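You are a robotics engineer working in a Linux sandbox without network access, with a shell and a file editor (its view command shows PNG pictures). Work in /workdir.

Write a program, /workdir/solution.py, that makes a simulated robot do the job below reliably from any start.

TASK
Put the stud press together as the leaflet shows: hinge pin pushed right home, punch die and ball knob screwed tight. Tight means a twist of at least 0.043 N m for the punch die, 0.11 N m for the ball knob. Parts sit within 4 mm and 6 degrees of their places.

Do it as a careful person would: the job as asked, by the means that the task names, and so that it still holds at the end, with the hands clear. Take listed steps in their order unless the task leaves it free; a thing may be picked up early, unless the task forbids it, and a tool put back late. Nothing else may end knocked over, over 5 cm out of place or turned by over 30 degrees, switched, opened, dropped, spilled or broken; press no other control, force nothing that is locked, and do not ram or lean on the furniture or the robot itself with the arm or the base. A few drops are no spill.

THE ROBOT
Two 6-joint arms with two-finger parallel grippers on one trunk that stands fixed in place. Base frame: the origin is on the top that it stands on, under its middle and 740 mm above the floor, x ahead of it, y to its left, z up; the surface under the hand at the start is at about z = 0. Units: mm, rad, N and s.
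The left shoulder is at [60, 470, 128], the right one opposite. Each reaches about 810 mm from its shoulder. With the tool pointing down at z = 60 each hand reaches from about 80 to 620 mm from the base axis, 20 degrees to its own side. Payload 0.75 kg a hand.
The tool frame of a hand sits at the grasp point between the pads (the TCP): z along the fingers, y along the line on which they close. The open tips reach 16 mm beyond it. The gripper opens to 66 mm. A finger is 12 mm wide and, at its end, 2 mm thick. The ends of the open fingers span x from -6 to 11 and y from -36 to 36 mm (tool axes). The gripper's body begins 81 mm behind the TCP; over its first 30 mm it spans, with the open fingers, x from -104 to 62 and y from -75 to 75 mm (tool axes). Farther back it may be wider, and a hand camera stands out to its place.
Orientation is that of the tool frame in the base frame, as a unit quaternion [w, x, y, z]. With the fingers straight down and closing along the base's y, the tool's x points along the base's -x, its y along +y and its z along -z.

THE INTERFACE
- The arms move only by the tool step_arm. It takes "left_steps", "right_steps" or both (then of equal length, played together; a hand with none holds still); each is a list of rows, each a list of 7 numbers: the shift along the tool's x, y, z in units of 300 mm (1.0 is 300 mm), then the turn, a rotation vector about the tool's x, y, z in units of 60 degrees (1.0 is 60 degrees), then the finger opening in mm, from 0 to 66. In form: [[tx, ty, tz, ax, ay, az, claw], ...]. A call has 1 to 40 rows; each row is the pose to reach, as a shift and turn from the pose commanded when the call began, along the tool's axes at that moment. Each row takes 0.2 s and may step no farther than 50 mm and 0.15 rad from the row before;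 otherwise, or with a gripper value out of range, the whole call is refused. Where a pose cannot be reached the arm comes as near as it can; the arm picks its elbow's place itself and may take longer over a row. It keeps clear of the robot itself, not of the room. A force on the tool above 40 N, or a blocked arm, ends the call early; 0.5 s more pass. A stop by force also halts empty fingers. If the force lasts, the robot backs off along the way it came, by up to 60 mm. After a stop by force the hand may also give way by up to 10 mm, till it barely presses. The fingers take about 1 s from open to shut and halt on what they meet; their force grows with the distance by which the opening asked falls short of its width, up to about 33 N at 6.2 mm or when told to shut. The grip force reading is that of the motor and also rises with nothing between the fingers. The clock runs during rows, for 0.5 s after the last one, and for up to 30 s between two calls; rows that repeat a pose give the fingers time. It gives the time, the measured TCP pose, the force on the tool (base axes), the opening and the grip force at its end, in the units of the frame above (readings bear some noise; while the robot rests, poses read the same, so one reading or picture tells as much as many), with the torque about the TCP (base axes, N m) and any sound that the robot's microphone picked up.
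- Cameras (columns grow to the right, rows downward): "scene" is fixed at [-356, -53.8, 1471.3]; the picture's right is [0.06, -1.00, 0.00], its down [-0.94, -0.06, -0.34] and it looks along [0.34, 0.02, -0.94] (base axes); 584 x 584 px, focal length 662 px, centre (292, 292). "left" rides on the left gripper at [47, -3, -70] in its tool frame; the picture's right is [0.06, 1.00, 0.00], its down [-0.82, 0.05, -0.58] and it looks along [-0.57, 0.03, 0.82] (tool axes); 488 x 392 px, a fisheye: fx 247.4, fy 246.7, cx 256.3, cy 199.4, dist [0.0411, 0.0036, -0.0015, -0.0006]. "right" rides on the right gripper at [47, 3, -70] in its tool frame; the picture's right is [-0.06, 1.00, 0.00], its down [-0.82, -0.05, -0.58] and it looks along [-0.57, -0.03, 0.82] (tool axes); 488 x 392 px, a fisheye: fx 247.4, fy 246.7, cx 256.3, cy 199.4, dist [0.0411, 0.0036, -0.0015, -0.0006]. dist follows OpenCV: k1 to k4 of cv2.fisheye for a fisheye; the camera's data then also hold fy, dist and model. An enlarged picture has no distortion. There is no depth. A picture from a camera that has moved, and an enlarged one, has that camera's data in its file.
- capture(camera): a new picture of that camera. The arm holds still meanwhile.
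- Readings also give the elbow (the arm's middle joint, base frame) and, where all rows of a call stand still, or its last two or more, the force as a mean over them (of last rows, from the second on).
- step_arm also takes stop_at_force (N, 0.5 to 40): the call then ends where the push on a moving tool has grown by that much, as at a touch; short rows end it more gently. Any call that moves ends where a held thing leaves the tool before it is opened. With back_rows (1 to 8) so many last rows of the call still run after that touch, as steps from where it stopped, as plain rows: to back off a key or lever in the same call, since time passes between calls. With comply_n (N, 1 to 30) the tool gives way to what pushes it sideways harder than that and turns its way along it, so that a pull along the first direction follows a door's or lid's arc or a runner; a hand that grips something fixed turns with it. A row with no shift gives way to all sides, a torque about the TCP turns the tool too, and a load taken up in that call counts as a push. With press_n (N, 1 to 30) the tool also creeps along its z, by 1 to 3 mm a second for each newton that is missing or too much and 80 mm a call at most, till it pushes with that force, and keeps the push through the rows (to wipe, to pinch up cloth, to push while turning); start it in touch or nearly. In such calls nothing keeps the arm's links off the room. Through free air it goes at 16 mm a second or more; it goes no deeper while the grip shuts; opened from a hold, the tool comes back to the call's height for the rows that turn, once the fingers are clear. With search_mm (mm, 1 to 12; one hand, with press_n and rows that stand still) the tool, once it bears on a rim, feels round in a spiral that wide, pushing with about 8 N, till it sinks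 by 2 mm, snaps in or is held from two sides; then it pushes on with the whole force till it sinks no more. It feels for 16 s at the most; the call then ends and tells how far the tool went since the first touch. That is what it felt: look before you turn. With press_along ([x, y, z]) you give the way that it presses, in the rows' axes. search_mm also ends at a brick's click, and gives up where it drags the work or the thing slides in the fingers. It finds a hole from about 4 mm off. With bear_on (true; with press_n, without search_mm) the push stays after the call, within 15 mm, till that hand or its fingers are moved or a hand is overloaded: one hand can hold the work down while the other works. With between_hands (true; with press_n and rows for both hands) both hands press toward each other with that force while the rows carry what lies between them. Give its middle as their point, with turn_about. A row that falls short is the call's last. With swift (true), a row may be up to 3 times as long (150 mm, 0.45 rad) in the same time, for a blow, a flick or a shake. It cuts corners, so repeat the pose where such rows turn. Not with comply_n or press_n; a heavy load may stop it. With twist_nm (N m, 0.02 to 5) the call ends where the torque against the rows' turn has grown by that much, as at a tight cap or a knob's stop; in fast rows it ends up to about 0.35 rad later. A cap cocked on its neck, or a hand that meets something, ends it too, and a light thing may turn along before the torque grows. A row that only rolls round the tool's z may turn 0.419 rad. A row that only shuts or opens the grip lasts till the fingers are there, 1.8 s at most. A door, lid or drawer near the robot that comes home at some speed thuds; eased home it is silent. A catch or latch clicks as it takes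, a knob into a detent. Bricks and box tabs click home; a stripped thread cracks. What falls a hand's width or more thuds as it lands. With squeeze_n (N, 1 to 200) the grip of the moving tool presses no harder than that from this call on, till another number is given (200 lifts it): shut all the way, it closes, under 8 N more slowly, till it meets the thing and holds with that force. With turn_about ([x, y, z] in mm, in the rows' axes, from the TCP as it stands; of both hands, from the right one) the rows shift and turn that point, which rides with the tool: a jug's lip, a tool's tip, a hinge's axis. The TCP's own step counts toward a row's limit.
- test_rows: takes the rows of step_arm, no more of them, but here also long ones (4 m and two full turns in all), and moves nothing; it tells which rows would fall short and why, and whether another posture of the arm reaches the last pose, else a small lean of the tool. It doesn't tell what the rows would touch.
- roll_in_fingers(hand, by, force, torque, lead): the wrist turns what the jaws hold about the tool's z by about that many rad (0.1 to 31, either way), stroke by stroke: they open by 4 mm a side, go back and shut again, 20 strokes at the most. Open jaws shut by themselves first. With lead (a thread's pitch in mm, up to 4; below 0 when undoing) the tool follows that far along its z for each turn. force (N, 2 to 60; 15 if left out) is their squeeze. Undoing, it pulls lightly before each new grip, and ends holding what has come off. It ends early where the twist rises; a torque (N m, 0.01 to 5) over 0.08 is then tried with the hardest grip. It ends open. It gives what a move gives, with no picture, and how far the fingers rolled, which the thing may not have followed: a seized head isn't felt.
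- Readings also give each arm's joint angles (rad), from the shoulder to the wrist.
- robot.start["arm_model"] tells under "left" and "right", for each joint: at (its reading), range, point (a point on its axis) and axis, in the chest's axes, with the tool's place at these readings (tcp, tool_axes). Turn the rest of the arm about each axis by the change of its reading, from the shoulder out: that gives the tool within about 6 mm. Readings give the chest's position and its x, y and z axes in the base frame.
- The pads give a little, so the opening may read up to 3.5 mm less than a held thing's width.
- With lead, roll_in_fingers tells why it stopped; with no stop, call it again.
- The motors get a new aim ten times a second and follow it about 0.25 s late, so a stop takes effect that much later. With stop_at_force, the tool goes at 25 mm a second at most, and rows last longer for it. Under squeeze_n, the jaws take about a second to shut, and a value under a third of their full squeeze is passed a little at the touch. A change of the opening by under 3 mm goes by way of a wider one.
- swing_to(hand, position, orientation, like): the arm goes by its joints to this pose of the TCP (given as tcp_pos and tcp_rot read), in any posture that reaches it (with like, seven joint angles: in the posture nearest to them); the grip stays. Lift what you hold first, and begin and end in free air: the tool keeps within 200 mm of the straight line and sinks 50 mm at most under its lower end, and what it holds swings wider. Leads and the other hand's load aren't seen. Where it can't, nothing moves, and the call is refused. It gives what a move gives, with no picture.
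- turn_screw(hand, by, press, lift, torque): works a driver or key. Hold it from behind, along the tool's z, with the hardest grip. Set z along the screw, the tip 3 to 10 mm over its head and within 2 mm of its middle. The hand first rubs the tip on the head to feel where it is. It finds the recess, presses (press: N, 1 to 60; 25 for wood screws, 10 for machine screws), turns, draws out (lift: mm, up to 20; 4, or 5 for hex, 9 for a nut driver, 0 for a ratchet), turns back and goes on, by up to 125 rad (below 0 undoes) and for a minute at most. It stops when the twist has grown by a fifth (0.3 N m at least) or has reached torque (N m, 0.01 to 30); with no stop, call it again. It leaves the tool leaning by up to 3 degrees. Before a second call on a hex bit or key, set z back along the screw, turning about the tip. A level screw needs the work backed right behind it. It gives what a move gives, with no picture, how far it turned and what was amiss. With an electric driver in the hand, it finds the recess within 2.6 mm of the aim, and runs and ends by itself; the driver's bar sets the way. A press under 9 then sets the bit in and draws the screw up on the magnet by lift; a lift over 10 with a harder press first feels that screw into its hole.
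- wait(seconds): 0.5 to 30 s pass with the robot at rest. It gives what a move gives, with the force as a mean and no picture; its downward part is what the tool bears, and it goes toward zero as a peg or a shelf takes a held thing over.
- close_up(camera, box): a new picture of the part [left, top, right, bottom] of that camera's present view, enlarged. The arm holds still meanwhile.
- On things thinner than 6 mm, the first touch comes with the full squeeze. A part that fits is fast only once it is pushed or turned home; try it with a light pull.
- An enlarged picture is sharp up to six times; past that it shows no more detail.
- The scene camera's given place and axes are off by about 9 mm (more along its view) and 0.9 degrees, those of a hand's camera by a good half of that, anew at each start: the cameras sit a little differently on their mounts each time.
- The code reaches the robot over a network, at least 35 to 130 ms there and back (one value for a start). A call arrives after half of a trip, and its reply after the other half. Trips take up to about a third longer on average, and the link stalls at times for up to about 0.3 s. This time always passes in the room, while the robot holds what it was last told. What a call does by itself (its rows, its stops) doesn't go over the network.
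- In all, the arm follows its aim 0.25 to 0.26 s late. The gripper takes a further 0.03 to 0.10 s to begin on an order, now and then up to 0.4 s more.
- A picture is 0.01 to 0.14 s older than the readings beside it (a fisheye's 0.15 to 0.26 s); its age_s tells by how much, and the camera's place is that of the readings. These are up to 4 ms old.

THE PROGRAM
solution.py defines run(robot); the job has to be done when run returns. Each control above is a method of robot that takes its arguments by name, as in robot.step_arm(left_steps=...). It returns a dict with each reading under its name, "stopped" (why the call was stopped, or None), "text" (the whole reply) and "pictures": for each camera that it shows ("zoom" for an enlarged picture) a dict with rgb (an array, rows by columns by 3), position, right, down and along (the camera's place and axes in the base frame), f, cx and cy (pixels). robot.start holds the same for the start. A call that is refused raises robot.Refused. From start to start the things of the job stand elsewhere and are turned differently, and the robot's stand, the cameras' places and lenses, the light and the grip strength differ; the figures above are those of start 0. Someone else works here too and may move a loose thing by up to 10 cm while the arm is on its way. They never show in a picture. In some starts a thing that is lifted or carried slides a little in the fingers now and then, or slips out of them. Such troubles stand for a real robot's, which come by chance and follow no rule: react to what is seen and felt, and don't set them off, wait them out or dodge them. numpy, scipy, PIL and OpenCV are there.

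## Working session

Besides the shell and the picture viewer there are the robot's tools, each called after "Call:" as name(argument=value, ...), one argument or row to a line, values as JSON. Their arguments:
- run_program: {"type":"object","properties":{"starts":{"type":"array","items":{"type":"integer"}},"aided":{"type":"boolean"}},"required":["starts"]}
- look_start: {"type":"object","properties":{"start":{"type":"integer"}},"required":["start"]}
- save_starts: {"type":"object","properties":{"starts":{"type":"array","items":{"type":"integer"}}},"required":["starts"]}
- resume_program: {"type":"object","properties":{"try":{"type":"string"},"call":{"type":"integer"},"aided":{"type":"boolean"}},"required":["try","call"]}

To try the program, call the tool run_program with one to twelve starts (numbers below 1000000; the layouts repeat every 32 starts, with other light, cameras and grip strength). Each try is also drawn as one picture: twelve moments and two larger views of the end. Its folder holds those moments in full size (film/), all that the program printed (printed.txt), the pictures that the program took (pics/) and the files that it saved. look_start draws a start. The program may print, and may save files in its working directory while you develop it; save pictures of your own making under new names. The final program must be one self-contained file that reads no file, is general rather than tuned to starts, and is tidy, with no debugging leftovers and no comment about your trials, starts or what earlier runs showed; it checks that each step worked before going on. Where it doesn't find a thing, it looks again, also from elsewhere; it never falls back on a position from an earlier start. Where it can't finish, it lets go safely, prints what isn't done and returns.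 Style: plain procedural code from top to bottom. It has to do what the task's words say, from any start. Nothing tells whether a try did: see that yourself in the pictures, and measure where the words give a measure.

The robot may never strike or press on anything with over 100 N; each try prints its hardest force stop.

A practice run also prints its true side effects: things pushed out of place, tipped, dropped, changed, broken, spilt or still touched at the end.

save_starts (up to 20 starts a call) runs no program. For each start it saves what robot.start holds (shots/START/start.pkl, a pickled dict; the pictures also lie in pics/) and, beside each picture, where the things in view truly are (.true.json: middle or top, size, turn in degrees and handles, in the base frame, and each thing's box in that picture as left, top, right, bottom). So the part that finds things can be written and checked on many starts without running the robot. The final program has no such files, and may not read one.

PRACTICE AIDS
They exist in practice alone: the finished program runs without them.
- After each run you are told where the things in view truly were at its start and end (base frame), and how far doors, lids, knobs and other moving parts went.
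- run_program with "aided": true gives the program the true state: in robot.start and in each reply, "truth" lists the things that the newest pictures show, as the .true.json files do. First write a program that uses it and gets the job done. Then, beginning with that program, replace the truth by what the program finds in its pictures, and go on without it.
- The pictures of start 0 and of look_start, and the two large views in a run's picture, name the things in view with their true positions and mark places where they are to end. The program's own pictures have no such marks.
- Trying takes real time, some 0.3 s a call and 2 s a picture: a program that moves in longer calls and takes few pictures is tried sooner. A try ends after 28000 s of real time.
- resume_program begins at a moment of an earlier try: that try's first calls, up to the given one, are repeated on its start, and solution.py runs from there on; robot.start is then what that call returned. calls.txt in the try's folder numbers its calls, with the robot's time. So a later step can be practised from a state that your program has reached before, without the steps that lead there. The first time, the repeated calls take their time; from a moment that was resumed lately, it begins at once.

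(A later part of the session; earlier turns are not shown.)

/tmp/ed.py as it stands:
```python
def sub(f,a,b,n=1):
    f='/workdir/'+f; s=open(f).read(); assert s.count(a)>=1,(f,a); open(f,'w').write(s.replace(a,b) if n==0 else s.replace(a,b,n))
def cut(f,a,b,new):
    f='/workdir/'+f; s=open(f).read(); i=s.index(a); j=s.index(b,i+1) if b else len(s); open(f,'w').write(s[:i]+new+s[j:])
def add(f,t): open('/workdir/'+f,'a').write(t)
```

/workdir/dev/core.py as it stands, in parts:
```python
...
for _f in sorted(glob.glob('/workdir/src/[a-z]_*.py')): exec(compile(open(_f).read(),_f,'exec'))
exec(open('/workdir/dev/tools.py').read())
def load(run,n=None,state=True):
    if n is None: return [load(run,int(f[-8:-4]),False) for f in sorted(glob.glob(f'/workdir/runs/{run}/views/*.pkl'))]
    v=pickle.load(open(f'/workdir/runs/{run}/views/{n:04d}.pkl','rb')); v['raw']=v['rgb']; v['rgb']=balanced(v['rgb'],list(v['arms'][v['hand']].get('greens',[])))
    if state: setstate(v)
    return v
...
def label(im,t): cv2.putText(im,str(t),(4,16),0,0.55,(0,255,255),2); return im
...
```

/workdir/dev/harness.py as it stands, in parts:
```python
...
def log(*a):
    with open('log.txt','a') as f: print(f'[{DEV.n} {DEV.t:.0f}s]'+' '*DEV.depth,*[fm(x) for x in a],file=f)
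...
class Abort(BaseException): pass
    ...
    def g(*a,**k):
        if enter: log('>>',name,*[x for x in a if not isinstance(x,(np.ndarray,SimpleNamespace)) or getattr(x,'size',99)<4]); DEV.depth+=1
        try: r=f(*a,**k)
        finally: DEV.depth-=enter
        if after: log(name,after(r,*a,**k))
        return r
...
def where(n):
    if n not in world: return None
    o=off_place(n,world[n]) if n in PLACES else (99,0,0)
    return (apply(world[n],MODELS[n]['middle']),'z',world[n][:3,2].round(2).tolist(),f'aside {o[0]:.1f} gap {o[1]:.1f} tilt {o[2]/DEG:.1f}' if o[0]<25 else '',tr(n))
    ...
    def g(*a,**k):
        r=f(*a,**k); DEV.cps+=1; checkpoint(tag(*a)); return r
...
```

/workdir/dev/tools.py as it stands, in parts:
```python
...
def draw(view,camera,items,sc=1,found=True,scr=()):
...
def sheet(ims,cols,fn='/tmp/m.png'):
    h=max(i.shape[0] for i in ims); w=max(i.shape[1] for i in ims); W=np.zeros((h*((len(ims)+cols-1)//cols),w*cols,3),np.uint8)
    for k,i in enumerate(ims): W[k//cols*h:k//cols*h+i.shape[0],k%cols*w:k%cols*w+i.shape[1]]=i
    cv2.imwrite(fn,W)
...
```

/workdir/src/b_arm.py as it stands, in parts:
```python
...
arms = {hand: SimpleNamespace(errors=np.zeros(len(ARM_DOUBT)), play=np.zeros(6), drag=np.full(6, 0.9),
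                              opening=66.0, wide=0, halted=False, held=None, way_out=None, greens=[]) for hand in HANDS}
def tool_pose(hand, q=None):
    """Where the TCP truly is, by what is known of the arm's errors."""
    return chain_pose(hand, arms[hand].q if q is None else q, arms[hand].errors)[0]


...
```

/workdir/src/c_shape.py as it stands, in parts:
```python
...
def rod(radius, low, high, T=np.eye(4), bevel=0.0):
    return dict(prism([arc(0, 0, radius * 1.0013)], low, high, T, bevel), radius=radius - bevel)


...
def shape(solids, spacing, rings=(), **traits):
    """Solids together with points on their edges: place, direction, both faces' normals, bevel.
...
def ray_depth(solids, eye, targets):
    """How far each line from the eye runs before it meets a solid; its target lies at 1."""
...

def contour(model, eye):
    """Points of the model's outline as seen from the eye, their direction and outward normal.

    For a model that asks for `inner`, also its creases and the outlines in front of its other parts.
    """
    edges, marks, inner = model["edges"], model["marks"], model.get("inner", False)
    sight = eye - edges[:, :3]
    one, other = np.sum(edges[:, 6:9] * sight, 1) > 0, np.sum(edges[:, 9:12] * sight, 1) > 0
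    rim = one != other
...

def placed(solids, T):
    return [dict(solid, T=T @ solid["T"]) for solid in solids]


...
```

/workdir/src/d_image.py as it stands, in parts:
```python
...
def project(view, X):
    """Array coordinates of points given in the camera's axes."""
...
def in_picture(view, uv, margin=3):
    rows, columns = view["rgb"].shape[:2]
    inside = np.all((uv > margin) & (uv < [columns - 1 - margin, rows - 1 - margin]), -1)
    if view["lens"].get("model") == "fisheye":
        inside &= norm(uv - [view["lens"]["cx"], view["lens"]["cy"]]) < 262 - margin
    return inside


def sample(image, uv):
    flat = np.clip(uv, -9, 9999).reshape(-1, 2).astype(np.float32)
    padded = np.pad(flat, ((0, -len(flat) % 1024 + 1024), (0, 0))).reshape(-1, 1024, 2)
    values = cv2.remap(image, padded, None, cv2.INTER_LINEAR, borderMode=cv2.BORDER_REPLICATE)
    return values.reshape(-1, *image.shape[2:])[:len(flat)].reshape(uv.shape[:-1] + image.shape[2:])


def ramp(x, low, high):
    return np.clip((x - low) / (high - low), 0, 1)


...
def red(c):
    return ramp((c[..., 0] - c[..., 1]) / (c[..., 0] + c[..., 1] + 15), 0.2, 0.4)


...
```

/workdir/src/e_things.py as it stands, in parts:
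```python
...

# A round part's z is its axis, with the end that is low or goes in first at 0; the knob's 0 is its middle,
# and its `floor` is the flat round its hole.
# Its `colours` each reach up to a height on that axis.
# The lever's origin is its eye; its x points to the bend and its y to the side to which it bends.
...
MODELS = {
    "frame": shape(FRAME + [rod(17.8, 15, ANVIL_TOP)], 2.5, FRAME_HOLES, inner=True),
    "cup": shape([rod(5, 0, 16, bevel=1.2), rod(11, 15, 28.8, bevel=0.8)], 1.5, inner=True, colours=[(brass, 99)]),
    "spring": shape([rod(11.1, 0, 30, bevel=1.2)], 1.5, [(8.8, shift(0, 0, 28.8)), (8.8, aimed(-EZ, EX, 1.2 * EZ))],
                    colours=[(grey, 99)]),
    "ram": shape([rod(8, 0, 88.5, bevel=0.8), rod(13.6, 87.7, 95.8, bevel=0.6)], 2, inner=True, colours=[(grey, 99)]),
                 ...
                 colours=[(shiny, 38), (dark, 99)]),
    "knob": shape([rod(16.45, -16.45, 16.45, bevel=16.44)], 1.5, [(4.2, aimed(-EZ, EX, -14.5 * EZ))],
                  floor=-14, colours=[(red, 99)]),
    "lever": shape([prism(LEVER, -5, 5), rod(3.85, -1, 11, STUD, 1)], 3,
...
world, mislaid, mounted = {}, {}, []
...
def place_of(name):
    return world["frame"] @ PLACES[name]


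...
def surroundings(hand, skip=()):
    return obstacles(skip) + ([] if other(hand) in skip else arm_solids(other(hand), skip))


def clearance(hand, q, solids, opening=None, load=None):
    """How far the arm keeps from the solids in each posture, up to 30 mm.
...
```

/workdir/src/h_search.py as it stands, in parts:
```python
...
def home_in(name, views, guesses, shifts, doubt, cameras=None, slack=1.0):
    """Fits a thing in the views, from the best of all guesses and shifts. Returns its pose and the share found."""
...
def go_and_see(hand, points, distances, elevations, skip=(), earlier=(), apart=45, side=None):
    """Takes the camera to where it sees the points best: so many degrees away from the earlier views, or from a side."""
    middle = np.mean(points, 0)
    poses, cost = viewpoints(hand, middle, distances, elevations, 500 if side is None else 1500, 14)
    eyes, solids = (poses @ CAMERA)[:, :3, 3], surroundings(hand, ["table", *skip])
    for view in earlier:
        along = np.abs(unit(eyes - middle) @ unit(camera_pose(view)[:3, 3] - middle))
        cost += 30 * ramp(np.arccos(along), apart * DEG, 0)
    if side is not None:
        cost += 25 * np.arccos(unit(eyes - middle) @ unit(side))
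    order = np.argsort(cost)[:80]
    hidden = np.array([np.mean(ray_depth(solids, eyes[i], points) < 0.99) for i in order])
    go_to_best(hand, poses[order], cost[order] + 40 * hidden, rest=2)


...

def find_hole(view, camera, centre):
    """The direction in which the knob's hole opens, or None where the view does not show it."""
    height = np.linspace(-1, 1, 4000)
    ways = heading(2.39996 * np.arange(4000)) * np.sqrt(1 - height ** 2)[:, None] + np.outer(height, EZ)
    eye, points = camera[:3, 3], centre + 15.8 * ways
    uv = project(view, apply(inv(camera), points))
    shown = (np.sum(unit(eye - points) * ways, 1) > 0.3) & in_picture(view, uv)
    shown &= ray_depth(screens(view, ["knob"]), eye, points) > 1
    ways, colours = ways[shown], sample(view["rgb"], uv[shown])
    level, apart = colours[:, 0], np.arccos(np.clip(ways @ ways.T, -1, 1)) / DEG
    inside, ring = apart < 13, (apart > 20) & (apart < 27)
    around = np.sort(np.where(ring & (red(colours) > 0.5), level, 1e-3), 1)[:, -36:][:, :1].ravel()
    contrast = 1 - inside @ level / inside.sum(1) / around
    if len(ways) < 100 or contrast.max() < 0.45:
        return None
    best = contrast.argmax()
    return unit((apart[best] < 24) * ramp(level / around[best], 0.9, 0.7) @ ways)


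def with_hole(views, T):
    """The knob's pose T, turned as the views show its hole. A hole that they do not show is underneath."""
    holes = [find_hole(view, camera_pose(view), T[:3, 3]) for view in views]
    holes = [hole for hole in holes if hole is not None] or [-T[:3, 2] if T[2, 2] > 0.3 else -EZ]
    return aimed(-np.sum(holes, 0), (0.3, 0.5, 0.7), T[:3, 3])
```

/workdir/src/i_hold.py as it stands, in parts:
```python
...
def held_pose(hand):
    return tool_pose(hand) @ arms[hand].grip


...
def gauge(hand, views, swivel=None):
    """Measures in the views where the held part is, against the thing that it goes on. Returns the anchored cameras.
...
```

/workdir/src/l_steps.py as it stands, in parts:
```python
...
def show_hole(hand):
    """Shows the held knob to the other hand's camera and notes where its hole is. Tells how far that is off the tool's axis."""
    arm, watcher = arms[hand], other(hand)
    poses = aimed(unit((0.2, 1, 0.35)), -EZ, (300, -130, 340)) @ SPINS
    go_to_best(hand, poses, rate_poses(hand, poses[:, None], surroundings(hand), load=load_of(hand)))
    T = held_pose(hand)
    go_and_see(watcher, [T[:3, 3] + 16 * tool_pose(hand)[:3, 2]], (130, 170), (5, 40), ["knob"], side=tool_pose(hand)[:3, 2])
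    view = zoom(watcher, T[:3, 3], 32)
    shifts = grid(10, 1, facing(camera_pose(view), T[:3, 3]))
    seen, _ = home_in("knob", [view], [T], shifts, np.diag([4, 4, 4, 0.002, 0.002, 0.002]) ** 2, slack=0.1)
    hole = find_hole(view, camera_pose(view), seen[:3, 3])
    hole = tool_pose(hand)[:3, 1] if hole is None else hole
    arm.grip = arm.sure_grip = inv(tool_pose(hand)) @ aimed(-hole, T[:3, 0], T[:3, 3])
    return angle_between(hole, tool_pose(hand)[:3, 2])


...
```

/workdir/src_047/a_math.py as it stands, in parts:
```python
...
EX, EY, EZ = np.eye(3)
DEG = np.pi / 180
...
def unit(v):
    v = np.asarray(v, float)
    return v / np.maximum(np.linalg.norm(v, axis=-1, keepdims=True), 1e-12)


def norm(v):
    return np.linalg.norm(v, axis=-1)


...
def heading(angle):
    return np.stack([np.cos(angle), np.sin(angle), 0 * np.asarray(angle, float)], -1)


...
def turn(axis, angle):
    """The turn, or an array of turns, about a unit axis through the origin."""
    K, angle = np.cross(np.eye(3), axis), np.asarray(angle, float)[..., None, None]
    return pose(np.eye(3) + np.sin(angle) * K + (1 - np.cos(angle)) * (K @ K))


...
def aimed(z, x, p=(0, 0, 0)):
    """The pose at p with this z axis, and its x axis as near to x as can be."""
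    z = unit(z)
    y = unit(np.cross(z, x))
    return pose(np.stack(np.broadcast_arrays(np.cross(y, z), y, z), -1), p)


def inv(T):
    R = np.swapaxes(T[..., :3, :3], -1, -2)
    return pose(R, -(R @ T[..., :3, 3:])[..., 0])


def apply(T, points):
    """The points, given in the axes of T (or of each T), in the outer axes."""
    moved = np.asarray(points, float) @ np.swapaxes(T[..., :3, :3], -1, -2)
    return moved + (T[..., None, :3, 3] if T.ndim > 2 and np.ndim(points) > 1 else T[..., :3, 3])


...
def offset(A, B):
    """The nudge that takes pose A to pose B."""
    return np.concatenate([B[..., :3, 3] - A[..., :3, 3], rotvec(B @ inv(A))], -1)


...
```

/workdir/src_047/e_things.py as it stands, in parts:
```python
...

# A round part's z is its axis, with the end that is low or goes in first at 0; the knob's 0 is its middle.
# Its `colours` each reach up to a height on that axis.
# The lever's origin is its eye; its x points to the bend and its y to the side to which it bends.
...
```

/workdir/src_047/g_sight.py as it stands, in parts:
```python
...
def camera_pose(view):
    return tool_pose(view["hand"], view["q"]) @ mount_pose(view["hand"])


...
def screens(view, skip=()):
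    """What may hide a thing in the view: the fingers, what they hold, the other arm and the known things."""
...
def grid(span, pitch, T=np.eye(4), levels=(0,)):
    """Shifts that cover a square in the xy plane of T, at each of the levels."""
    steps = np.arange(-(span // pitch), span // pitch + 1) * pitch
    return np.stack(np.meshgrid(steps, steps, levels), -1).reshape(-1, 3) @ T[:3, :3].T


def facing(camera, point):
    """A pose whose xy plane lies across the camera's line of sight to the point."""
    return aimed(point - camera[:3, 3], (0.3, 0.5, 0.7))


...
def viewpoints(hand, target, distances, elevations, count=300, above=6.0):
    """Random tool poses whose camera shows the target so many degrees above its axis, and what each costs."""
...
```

View /tmp/m.png

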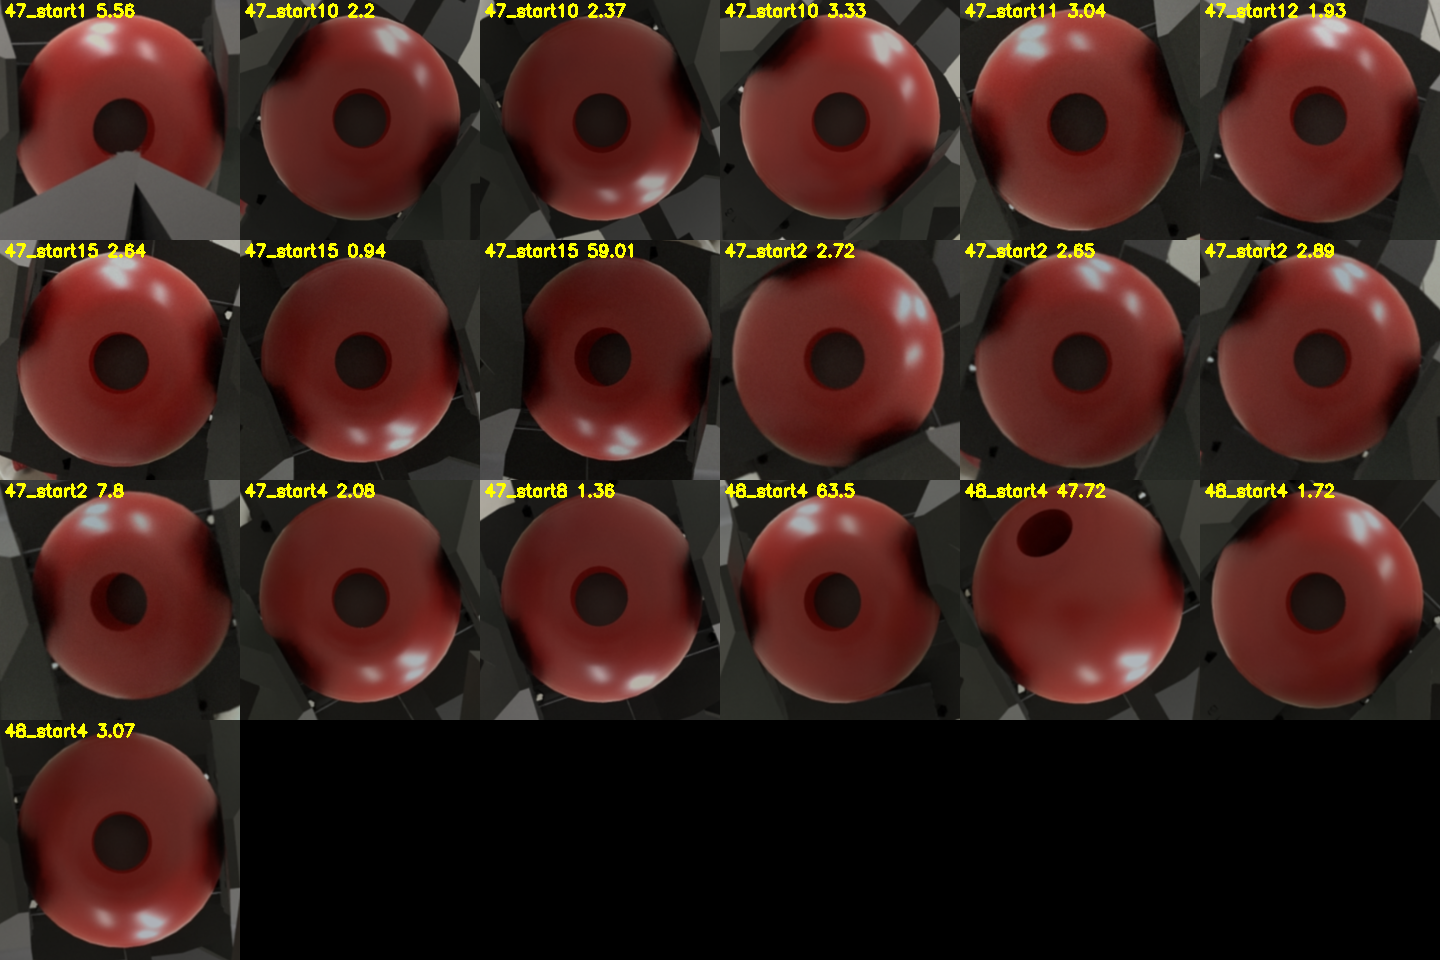

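```bash
cd /workdir && cat > /tmp/e4.py <<'EOF'
import sys; sys.path.insert(0,'/workdir/dev')
from ed import *
cut('src/c_shape.py','def contour(','def placed(','''def ball_outline(radius, flat, eye):
    """The outline of a ball that is cut off so far below its middle."""
    spokes, lean = (aimed(eye, (0.3, 0.5, 0.7)) @ turn(EZ, np.arange(0, 360, 5) * DEG))[:, :3], radius / norm(eye)
    points = radius * (np.sqrt(max(1 - lean ** 2, 0)) * spokes[..., 0] + lean * unit(eye))
    keep = points[:, 2] > 0.5 - flat
    return points[keep], spokes[keep, :, 1], spokes[keep, :, 0]


def edge_outline(model, eye):
    """The edges that make a model's outline; if it asks for `inner`, also its creases and inner outlines."""
    edges, inner = model["edges"], model.get("inner", False)
    sight = eye - edges[:, :3]
    one, other = np.sum(edges[:, 6:9] * sight, 1) > 0, np.sum(edges[:, 9:12] * sight, 1) > 0
    rim = one != other
    keep = rim | (inner & one & other & (np.sum(edges[:, 6:9] * edges[:, 9:12], 1) < 0.5))
    edges, sight, rim = edges[keep], sight[keep], rim[keep]
    middle = unit(edges[:, 6:9] + edges[:, 9:12])
    out = unit(np.cross(edges[:, 3:6], sight))
    out *= np.where(np.sum(out * middle, 1) < 0, -1, 1)[:, None]
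    lift = np.where(rim[:, None], out, middle)
    points = edges[:, :3] + lift * edges[:, 12:]
    if inner:
        free = ray_depth(model["solids"], eye, points + 0.4 * lift) > 1
    else:
        beyond = np.vstack([points + 0.4 * lift, points + 2.0 * lift])
        free = ray_depth(model["solids"], eye, beyond).reshape(2, -1).min(0) > 1e5
    return points[free], edges[free, 3:6], out[free]


def contour(model, eye):
    """Points of the model's outline and rings as seen from the eye, their direction and outward normal."""
    points, along, out = ball_outline(*model["ball"], eye) if "ball" in model else edge_outline(model, eye)
    marks = model["marks"]
    marks = marks[np.sum(unit(eye - marks[:, :3]) * marks[:, 6:9], 1) > 0.25]
    if len(marks):
        marks = marks[ray_depth(model["solids"], eye, marks[:, :3] + 1.5 * marks[:, 6:9]) > 1]
        inward = unit(np.cross(marks[:, 3:6], eye - marks[:, :3]))
        inward *= np.sign(np.sum(inward * marks[:, 9:], 1))[:, None]
        return np.vstack([points, marks[:, :3]]), np.vstack([along, marks[:, 3:6]]), np.vstack([out, inward])
    return points, along, out


''')
sub('src/e_things.py','''shape([rod(16.45, -16.45, 16.45, bevel=16.44)], 1.5, [(4.2, aimed(-EZ, EX, -14.5 * EZ))],
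                  floor=-14, colours=[(red, 99)]),''','''shape([rod(16.45, -16.45, 16.45, bevel=16.44), rod(13, -10, 10)], 1.5, [(4.2, aimed(-EZ, EX, -14.5 * EZ))],
                  ball=(16.45, 14.5), colours=[(red, 99)]),''')
sub('src/e_things.py',"the knob's 0 is its middle,\n# and its `floor` is the flat round its hole.\n","the knob's 0 is its middle.\n")
sub('src/h_search.py','''    middle = np.mean(points, 0)
    poses, cost = viewpoints(hand, middle, distances''','''    middle, arm = np.mean(points, 0), arms[hand]
    if not arm.held and clearance(hand, arm.q, surroundings(hand), 66)[0] > 5:
        arm.opening = 66
    poses, cost = viewpoints(hand, middle, distances''')
cut('src/h_search.py','def find_hole(','def with_hole(','''def find_hole(view, centre, pads=np.zeros(3)):
    """The direction in which the knob's hole opens, or None where the view does not show it.

    Dark patches near the line `pads`, on which the fingers hold it, are their shadows.
    """
    camera, height = camera_pose(view), np.linspace(-1, 1, 4000)
    ways = heading(2.39996 * np.arange(4000)) * np.sqrt(1 - height ** 2)[:, None] + np.outer(height, EZ)
    eye, points = camera[:3, 3], centre + 15 * ways
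    uv = project(view, apply(inv(camera), points))
    shown = (np.sum(unit(eye - points) * ways, 1) > 0.3) & in_picture(view, uv) & (np.abs(ways @ pads) < 0.75)
    shown &= ray_depth(screens(view, ["knob"]), eye, points) > 1
    if shown.sum() < 100:
        return None
    ways, colours = ways[shown], sample(view["rgb"], uv[shown])
    level, apart = colours[:, 0], np.arccos(np.clip(ways @ ways.T, -1, 1)) / DEG
    inside, ring = apart < 13, (apart > 20) & (apart < 27)
    around = np.sort(np.where(ring & (red(colours) > 0.5), level, 1e-3), 1)[:, -36]
    contrast = (1 - inside @ level / inside.sum(1) / around) * (inside.sum(1) > 30)
    if contrast.max() < 0.4:
        return None
    best = contrast.argmax()
    return unit((apart[best] < 24) * ramp(level / around[best], 0.9, 0.7) @ ways)


''')
sub('src/h_search.py','find_hole(view, camera_pose(view), T[:3, 3])','find_hole(view, T[:3, 3])')
sub('src/l_steps.py','find_hole(view, camera_pose(view), seen[:3, 3])','find_hole(view, seen[:3, 3], tool_pose(hand)[:3, 1])')
EOF
python3 /tmp/e4.py; cat > /tmp/t4.py <<'EOF'
exec(open('/workdir/dev/core.py').read())
for f in sorted(glob.glob('runs/04[678]_start*/log.txt')):
    for l in open(f):
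        if ' show_hole ' in l:
            run=f.split('/')[1]; n=int(l.split()[0][1:]); v=load(run,n); T=held_pose('right'); c=camera_pose(v); tool=tool_pose('right')
            seen,sh=home_in("knob",[v],[T],grid(10,1,facing(c,T[:3,3])),np.diag([4,4,4,.002,.002,.002])**2,slack=.1)
            h=find_hole(v,seen[:3,3],tool[:3,1]); 
            if h is None: print(run,n,None); continue
            s2,sh2=home_in("knob",[v],[aimed(-h,T[:3,0],seen[:3,3])],grid(1,1),np.diag([2,2,2,.08,.08,.08])**2,slack=.1)
            print(run,n,l.split()[-1],round(sh,2),(h@tool[:3,:3])[:2]/DEG,round(sh2,2),(-s2[:3,2]@tool[:3,:3])[:2]/DEG,apply(inv(tool),s2[:3,3]))
EOF
python3 /tmp/t4.py
```

```text
047_start1 637 5.56 0.8 [ 8.02 -0.27] 0.75 [3.12 0.41] [-2.42 -0.19 13.01]
047_start10 765 2.2 0.3 [-0.23  0.08] 0.57 [1.97 0.  ] [-2.12 -0.17 10.25]
047_start10 817 2.37 0.46 [0.32 0.34] 0.63 [-0.06  1.89] [-1.77 -0.51  9.73]
047_start10 979 3.33 0.52 [-0.34  0.35] 0.64 [-0.63 -3.12] [-0.63  0.6   9.89]
047_start11 532 3.04 0.63 [-1.92 -1.02] 0.72 [-1.67 -2.89] [ 1.93 -0.61  0.13]
047_start12 574 1.93 0.53 [-0.41  0.07] 0.57 [0.65 1.7 ] [-2.37  0.14 10.54]
047_start15 515 2.64 0.69 [-1.83 -0.33] 0.75 [-0.7  -0.26] [-1.41  0.27  1.49]
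047_start15 667 0.94 0.59 [ 0.76 -0.1 ] 0.58 [-2.37 -0.67] [-0.87  0.43 10.26]
047_start15 820 59.01 0.66 [ 0.27 -8.93] 0.62 [-0.02 -7.4 ] [ 0.36 -0.17  6.37]
047_start2 650 2.72 0.6 [-1.73 -2.09] 0.69 [-0.91 -1.34] [1.66 1.19 2.77]
047_start2 734 2.65 0.63 [-1.99 -0.07] 0.73 [-0.99  0.49] [-0.18  0.01  2.96]
047_start2 787 2.89 0.75 [-0.21 -0.13] 0.82 [ 0.86 -0.59] [-0.41  0.28  8.35]
047_start2 854 7.8 0.62 [-2.24  7.95] 0.9 [-0.35  8.1 ] [-0.97 -0.24  5.71]
047_start4 517 2.08 0.39 [0.56 0.  ] 0.59 [-0.16  2.07] [-1.96  0.19  9.91]
047_start8 730 1.36 0.54 [1.09 0.41] 0.58 [-1.88 -0.41] [-0.52  1.43 11.46]
048_start4 504 63.5 0.44 [-0.02 -0.05] 0.59 [0.27 2.26] [-0.25 -1.45 11.38]
048_start4 533 47.72 0.41 [-44.66  -0.48] 0.66 [-42.23  -0.66] [-0.49  0.4   4.15]
048_start4 561 1.72 0.72 [-0.95 -0.71] 0.67 [-0.08 -0.6 ] [-0.43  0.75  2.67]
048_start4 628 3.07 0.7 [ 1.12 -0.37] 0.74 [-0.05 -0.3 ] [-0.07  0.18  5.15]
```

```bash
cd /workdir && cat > /tmp/t4.py <<'EOF'
exec(open('/workdir/dev/core.py').read())
ims=[]
for run,n in (('047_start10',765),('047_start4',517),('048_start4',504),('048_start4',561),('047_start11',532),('047_start12',574)):
    v=load(run,n); T=held_pose('right'); c=camera_pose(v); tool=tool_pose('right')
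    seen,sh=home_in("knob",[v],[T],grid(10,1,facing(c,T[:3,3])),np.diag([4,4,4,.002,.002,.002])**2,slack=.1)
    im=draw(v,c,[(MODELS['knob'],seen)],2,scr=screens(v,['knob']))[170:830,170:830]
    ims.append(label(im,f'{n} {sh:.2f} {apply(inv(tool),seen[:3,3])} {arms["right"].grip[:3,3]}'))
sheet(ims,3)
EOF
python3 /tmp/t4.py
```

```text
(no output)
```

View /tmp/m.png

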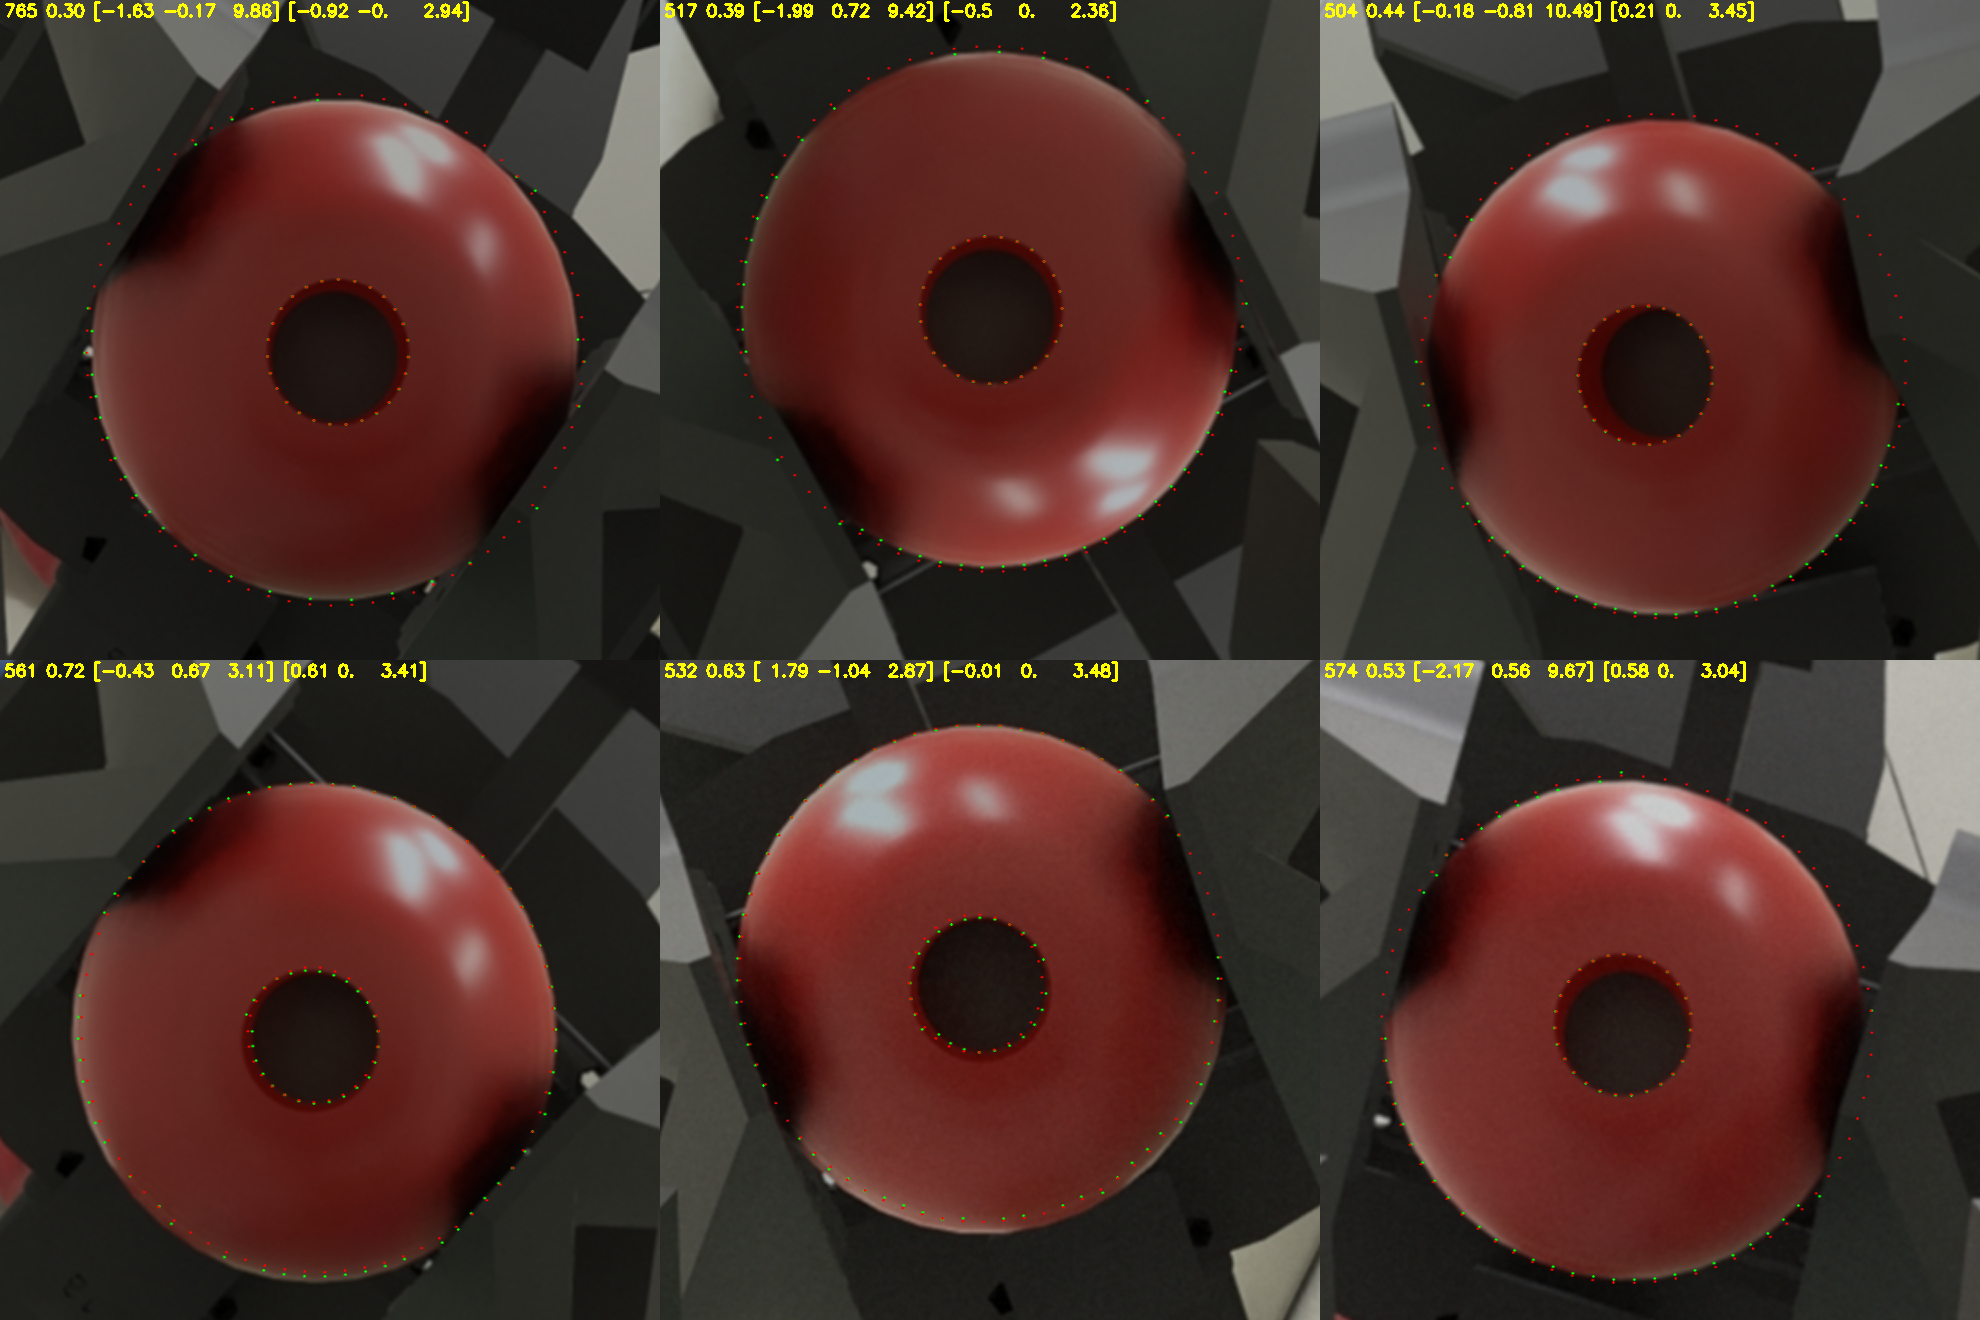

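```bash
cd /workdir && cat > /tmp/t4.py <<'EOF'
exec(open('/workdir/dev/core.py').read())
L=[]
for f in sorted(glob.glob('runs/04[678]_start*/log.txt')):
    for l in open(f):
        if ' show_hole ' in l: L.append((f.split('/')[1],int(l.split()[0][1:])))
for R,r in ((16.45,4.4),(16.6,4.4),(16.6,4.5),(16.75,4.5),(16.75,4.4)):
    MODELS['knob']=shape([rod(R,-R,R,bevel=R-.01),rod(13,-10,10)],1.5,[(r,aimed(-EZ,EX,-14.5*EZ))],ball=(R,14.5),colours=[(red,99)])
    o=[]
    for run,n in L:
        v=load(run,n); T=held_pose('right'); c=camera_pose(v); tool=tool_pose('right')
        seen,sh=home_in("knob",[v],[T],grid(10,1,facing(c,T[:3,3])),np.diag([4,4,4,.002,.002,.002])**2,slack=.1)
        h=find_hole(v,seen[:3,3],tool[:3,1])
        s2,sh2=home_in("knob",[v],[aimed(-h,T[:3,0],seen[:3,3])],grid(1,1),np.diag([2,2,2,.08,.08,.08])**2,slack=.1)
        o.append((sh,sh2,apply(inv(tool),s2[:3,3])[2],*(-s2[:3,2]@tool[:3,:3])[:2]/DEG))
    o=np.array(o); print(R,r,o[:,:3].mean(0),o[:,:3].std(0)); 
    if R==16.6 and r==4.5: print(o.T)
EOF
python3 /tmp/t4.py
```

```text
16.45 4.4 [0.57 0.76 2.78] [0.08 0.07 1.72]
16.6 4.4 [0.69 0.8  2.69] [0.18 0.09 1.33]
16.6 4.5 [0.55 0.72 0.02] [0.08 0.06 0.98]
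[[  0.67   0.46   0.5    0.49   0.65   0.57   0.48   0.71   0.57   0.51   0.6    0.58   0.52   0.52   0.6    0.43   0.41   0.49   0.61]
 [  0.82   0.76   0.69   0.74   0.73   0.75   0.84   0.71   0.61   0.72   0.66   0.76   0.77   0.63   0.71   0.66   0.62   0.75   0.71]
 [ -1.09   1.59   1.14   1.68   0.62  -0.75  -1.02  -0.75  -1.11   0.3    0.4   -0.98  -1.41  -0.21   0.6   -0.76   0.84  -0.09   1.28]
 [ -2.11  -1.85   1.94  -2.65  -2.29  -1.81  -2.49   1.2    1.48  -2.29  -2.33  -2.    -2.4    2.01   1.99  -1.94 -40.11  -1.99   2.21]
 [  0.85  -0.41  -1.15  -0.49  -1.46  -0.46  -0.29  -0.33  -9.38  -1.88  -0.81  -1.18   8.14  -0.45  -0.74  -0.29  -1.34  -0.89  -0.27]]
16.75 4.5 [ 0.55  0.76 -0.13] [0.1  0.07 1.19]
16.75 4.4 [0.75 0.86 3.14] [0.18 0.09 2.83]
```

```bash
cd /workdir && python3 - <<'EOF'
import sys; sys.path.insert(0,'/workdir/dev')
from ed import *
sub('src/e_things.py','''rod(16.45, -16.45, 16.45, bevel=16.44), rod(13, -10, 10)], 1.5, [(4.2, aimed(-EZ, EX, -14.5 * EZ))],
                  ball=(16.45, 14.5)''','''rod(16.7, -16.7, 16.7, bevel=16.69), rod(13, -10, 10)], 1.5, [(4.4, aimed(-EZ, EX, -14.4 * EZ))],
                  ball=(16.7, 14.4)''')
EOF
cat > /tmp/t5.py <<'EOF'
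exec(open('/workdir/dev/core.py').read())
ims=[]; _h=home_in
def home_in(name,views,g,s,d,cameras=None,slack=1.0):
    T,sh=_h(name,views,g,s,d,cameras,slack); print('   ',name,round(sh,2),offset(g[0],T)*[1,1,1,57,57,57]); return T,sh
for a,b in ((564,566),(569,571),(574,576),(578,580),(584,586),(631,633),(637,639)):
    va=load('048_start4',a); vb=load('048_start4',b); mounted[:]=['cup','spring','ram','punch','lever','pin']
    cams,_=gauge('right',[va,vb]); T=held_pose('right'); print(a,b,apply(inv(place_of('knob')),T[:3,3]),arms['right'].grip[:3,3])
    for v,c in zip((va,vb),cams):
        im=draw(v,c,[(MODELS['knob'],T),(MODELS['lever'],world['lever'])],2,scr=screens(v,['knob','lever']))
        uv=project(v,apply(inv(c),apply(place_of('knob'),(0,0,4))))*2; M=np.array([[.9,0,240-uv[0]*.9],[0,.9,240-uv[1]*.9]])
        if a not in (564,): ims.append(label(cv2.warpAffine(im,M,(480,480)),v['n']))
sheet(ims,4)
EOF
python3 /tmp/t5.py
```

```text
    lever 0.79 [ 1.54 -1.69  1.44 -0.03  0.06 -0.02]
    lever 0.62 [ 1.1  -0.91  0.85  0.1  -0.11 -0.11]
    knob 0.51 [-2.46  1.72  2.35 -0.01  0.01  0.01]
    knob 0.52 [-2.34  2.03  2.43 -0.16  0.07  0.17]
564 566 [ 0.25 -4.35 40.09] [-2.39 -0.21  5.07]
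    lever 0.62 [ 1.57 -1.62  2.18  0.02 -0.09 -0.1 ]
    lever 0.75 [ 1.83 -1.61  1.22 -0.05  0.05 -0.03]
    knob 0.41 [ 0.98  1.76  0.4  -0.   -0.   -0.  ]
    knob 0.42 [ 1.02  1.84  0.38  0.   -0.02 -0.  ]
569 571 [-1.11 -1.65 14.04] [-1.68 -2.43  5.43]
    lever 0.83 [ 0.7  -0.63  0.89 -0.03  0.04 -0.01]
    lever 0.56 [-2.47  1.18 -0.93  0.01 -0.01 -0.02]
    knob 0.43 [ 0.77 -1.92  0.36 -0.    0.    0.  ]
    knob 0.43 [ 0.75 -1.95  0.33 -0.01  0.05  0.  ]
574 576 [1.17 0.28 7.49] [-1.39 -1.74  3.28]
    lever 0.61 [ 0.3  -1.85  2.57 -0.03 -0.03 -0.04]
    lever 0.82 [ 1.26 -0.55  1.18 -0.16 -0.12 -0.09]
    knob 0.47 [-0.05  0.12 -1.59  0.   -0.   -0.  ]
    knob 0.47 [-0.05  0.1  -1.61  0.01 -0.04 -0.  ]
578 580 [ 0.09  0.3  16.22] [-0.43 -2.08  6.03]
    lever 0.85 [ 0.91 -0.44  0.82 -0.16 -0.06 -0.1 ]
    lever 0.58 [-1.4   0.09 -2.25 -0.04  0.11 -0.06]
    knob 0.35 [ 0.28 -1.27  0.81  0.    0.    0.  ]
    knob 0.35 [ 0.29 -1.25  0.8  -0.    0.01  0.  ]
584 586 [1.07 0.27 7.31] [-0.89 -1.7   3.09]
    lever 0.87 [ 1.46 -0.03  0.67 -0.    0.06 -0.01]
    lever 0.72 [ 1.16 -0.58  1.36  0.05 -0.06  0.01]
    knob 0.54 [-1.25  3.56  0.24 -0.01  0.02  0.01]
    knob 0.54 [-1.25  3.63  0.27 -0.15  0.17  0.18]
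631 633 [-1.58 -1.62 37.84] [-1.08 -2.82  5.02]
    lever 0.72 [ 0.71  0.37  1.7  -0.02 -0.06  0.  ]
    lever 0.84 [ 0.96  0.73  0.68 -0.06  0.08  0.  ]
    knob 0.51 [ 0.9  -0.34  0.14  0.   -0.   -0.  ]
    knob 0.5 [ 0.9  -0.34  0.14  0.   -0.01 -0.  ]
637 639 [-0.27 -0.36  6.96] [-0.22 -2.09  3.83]
```

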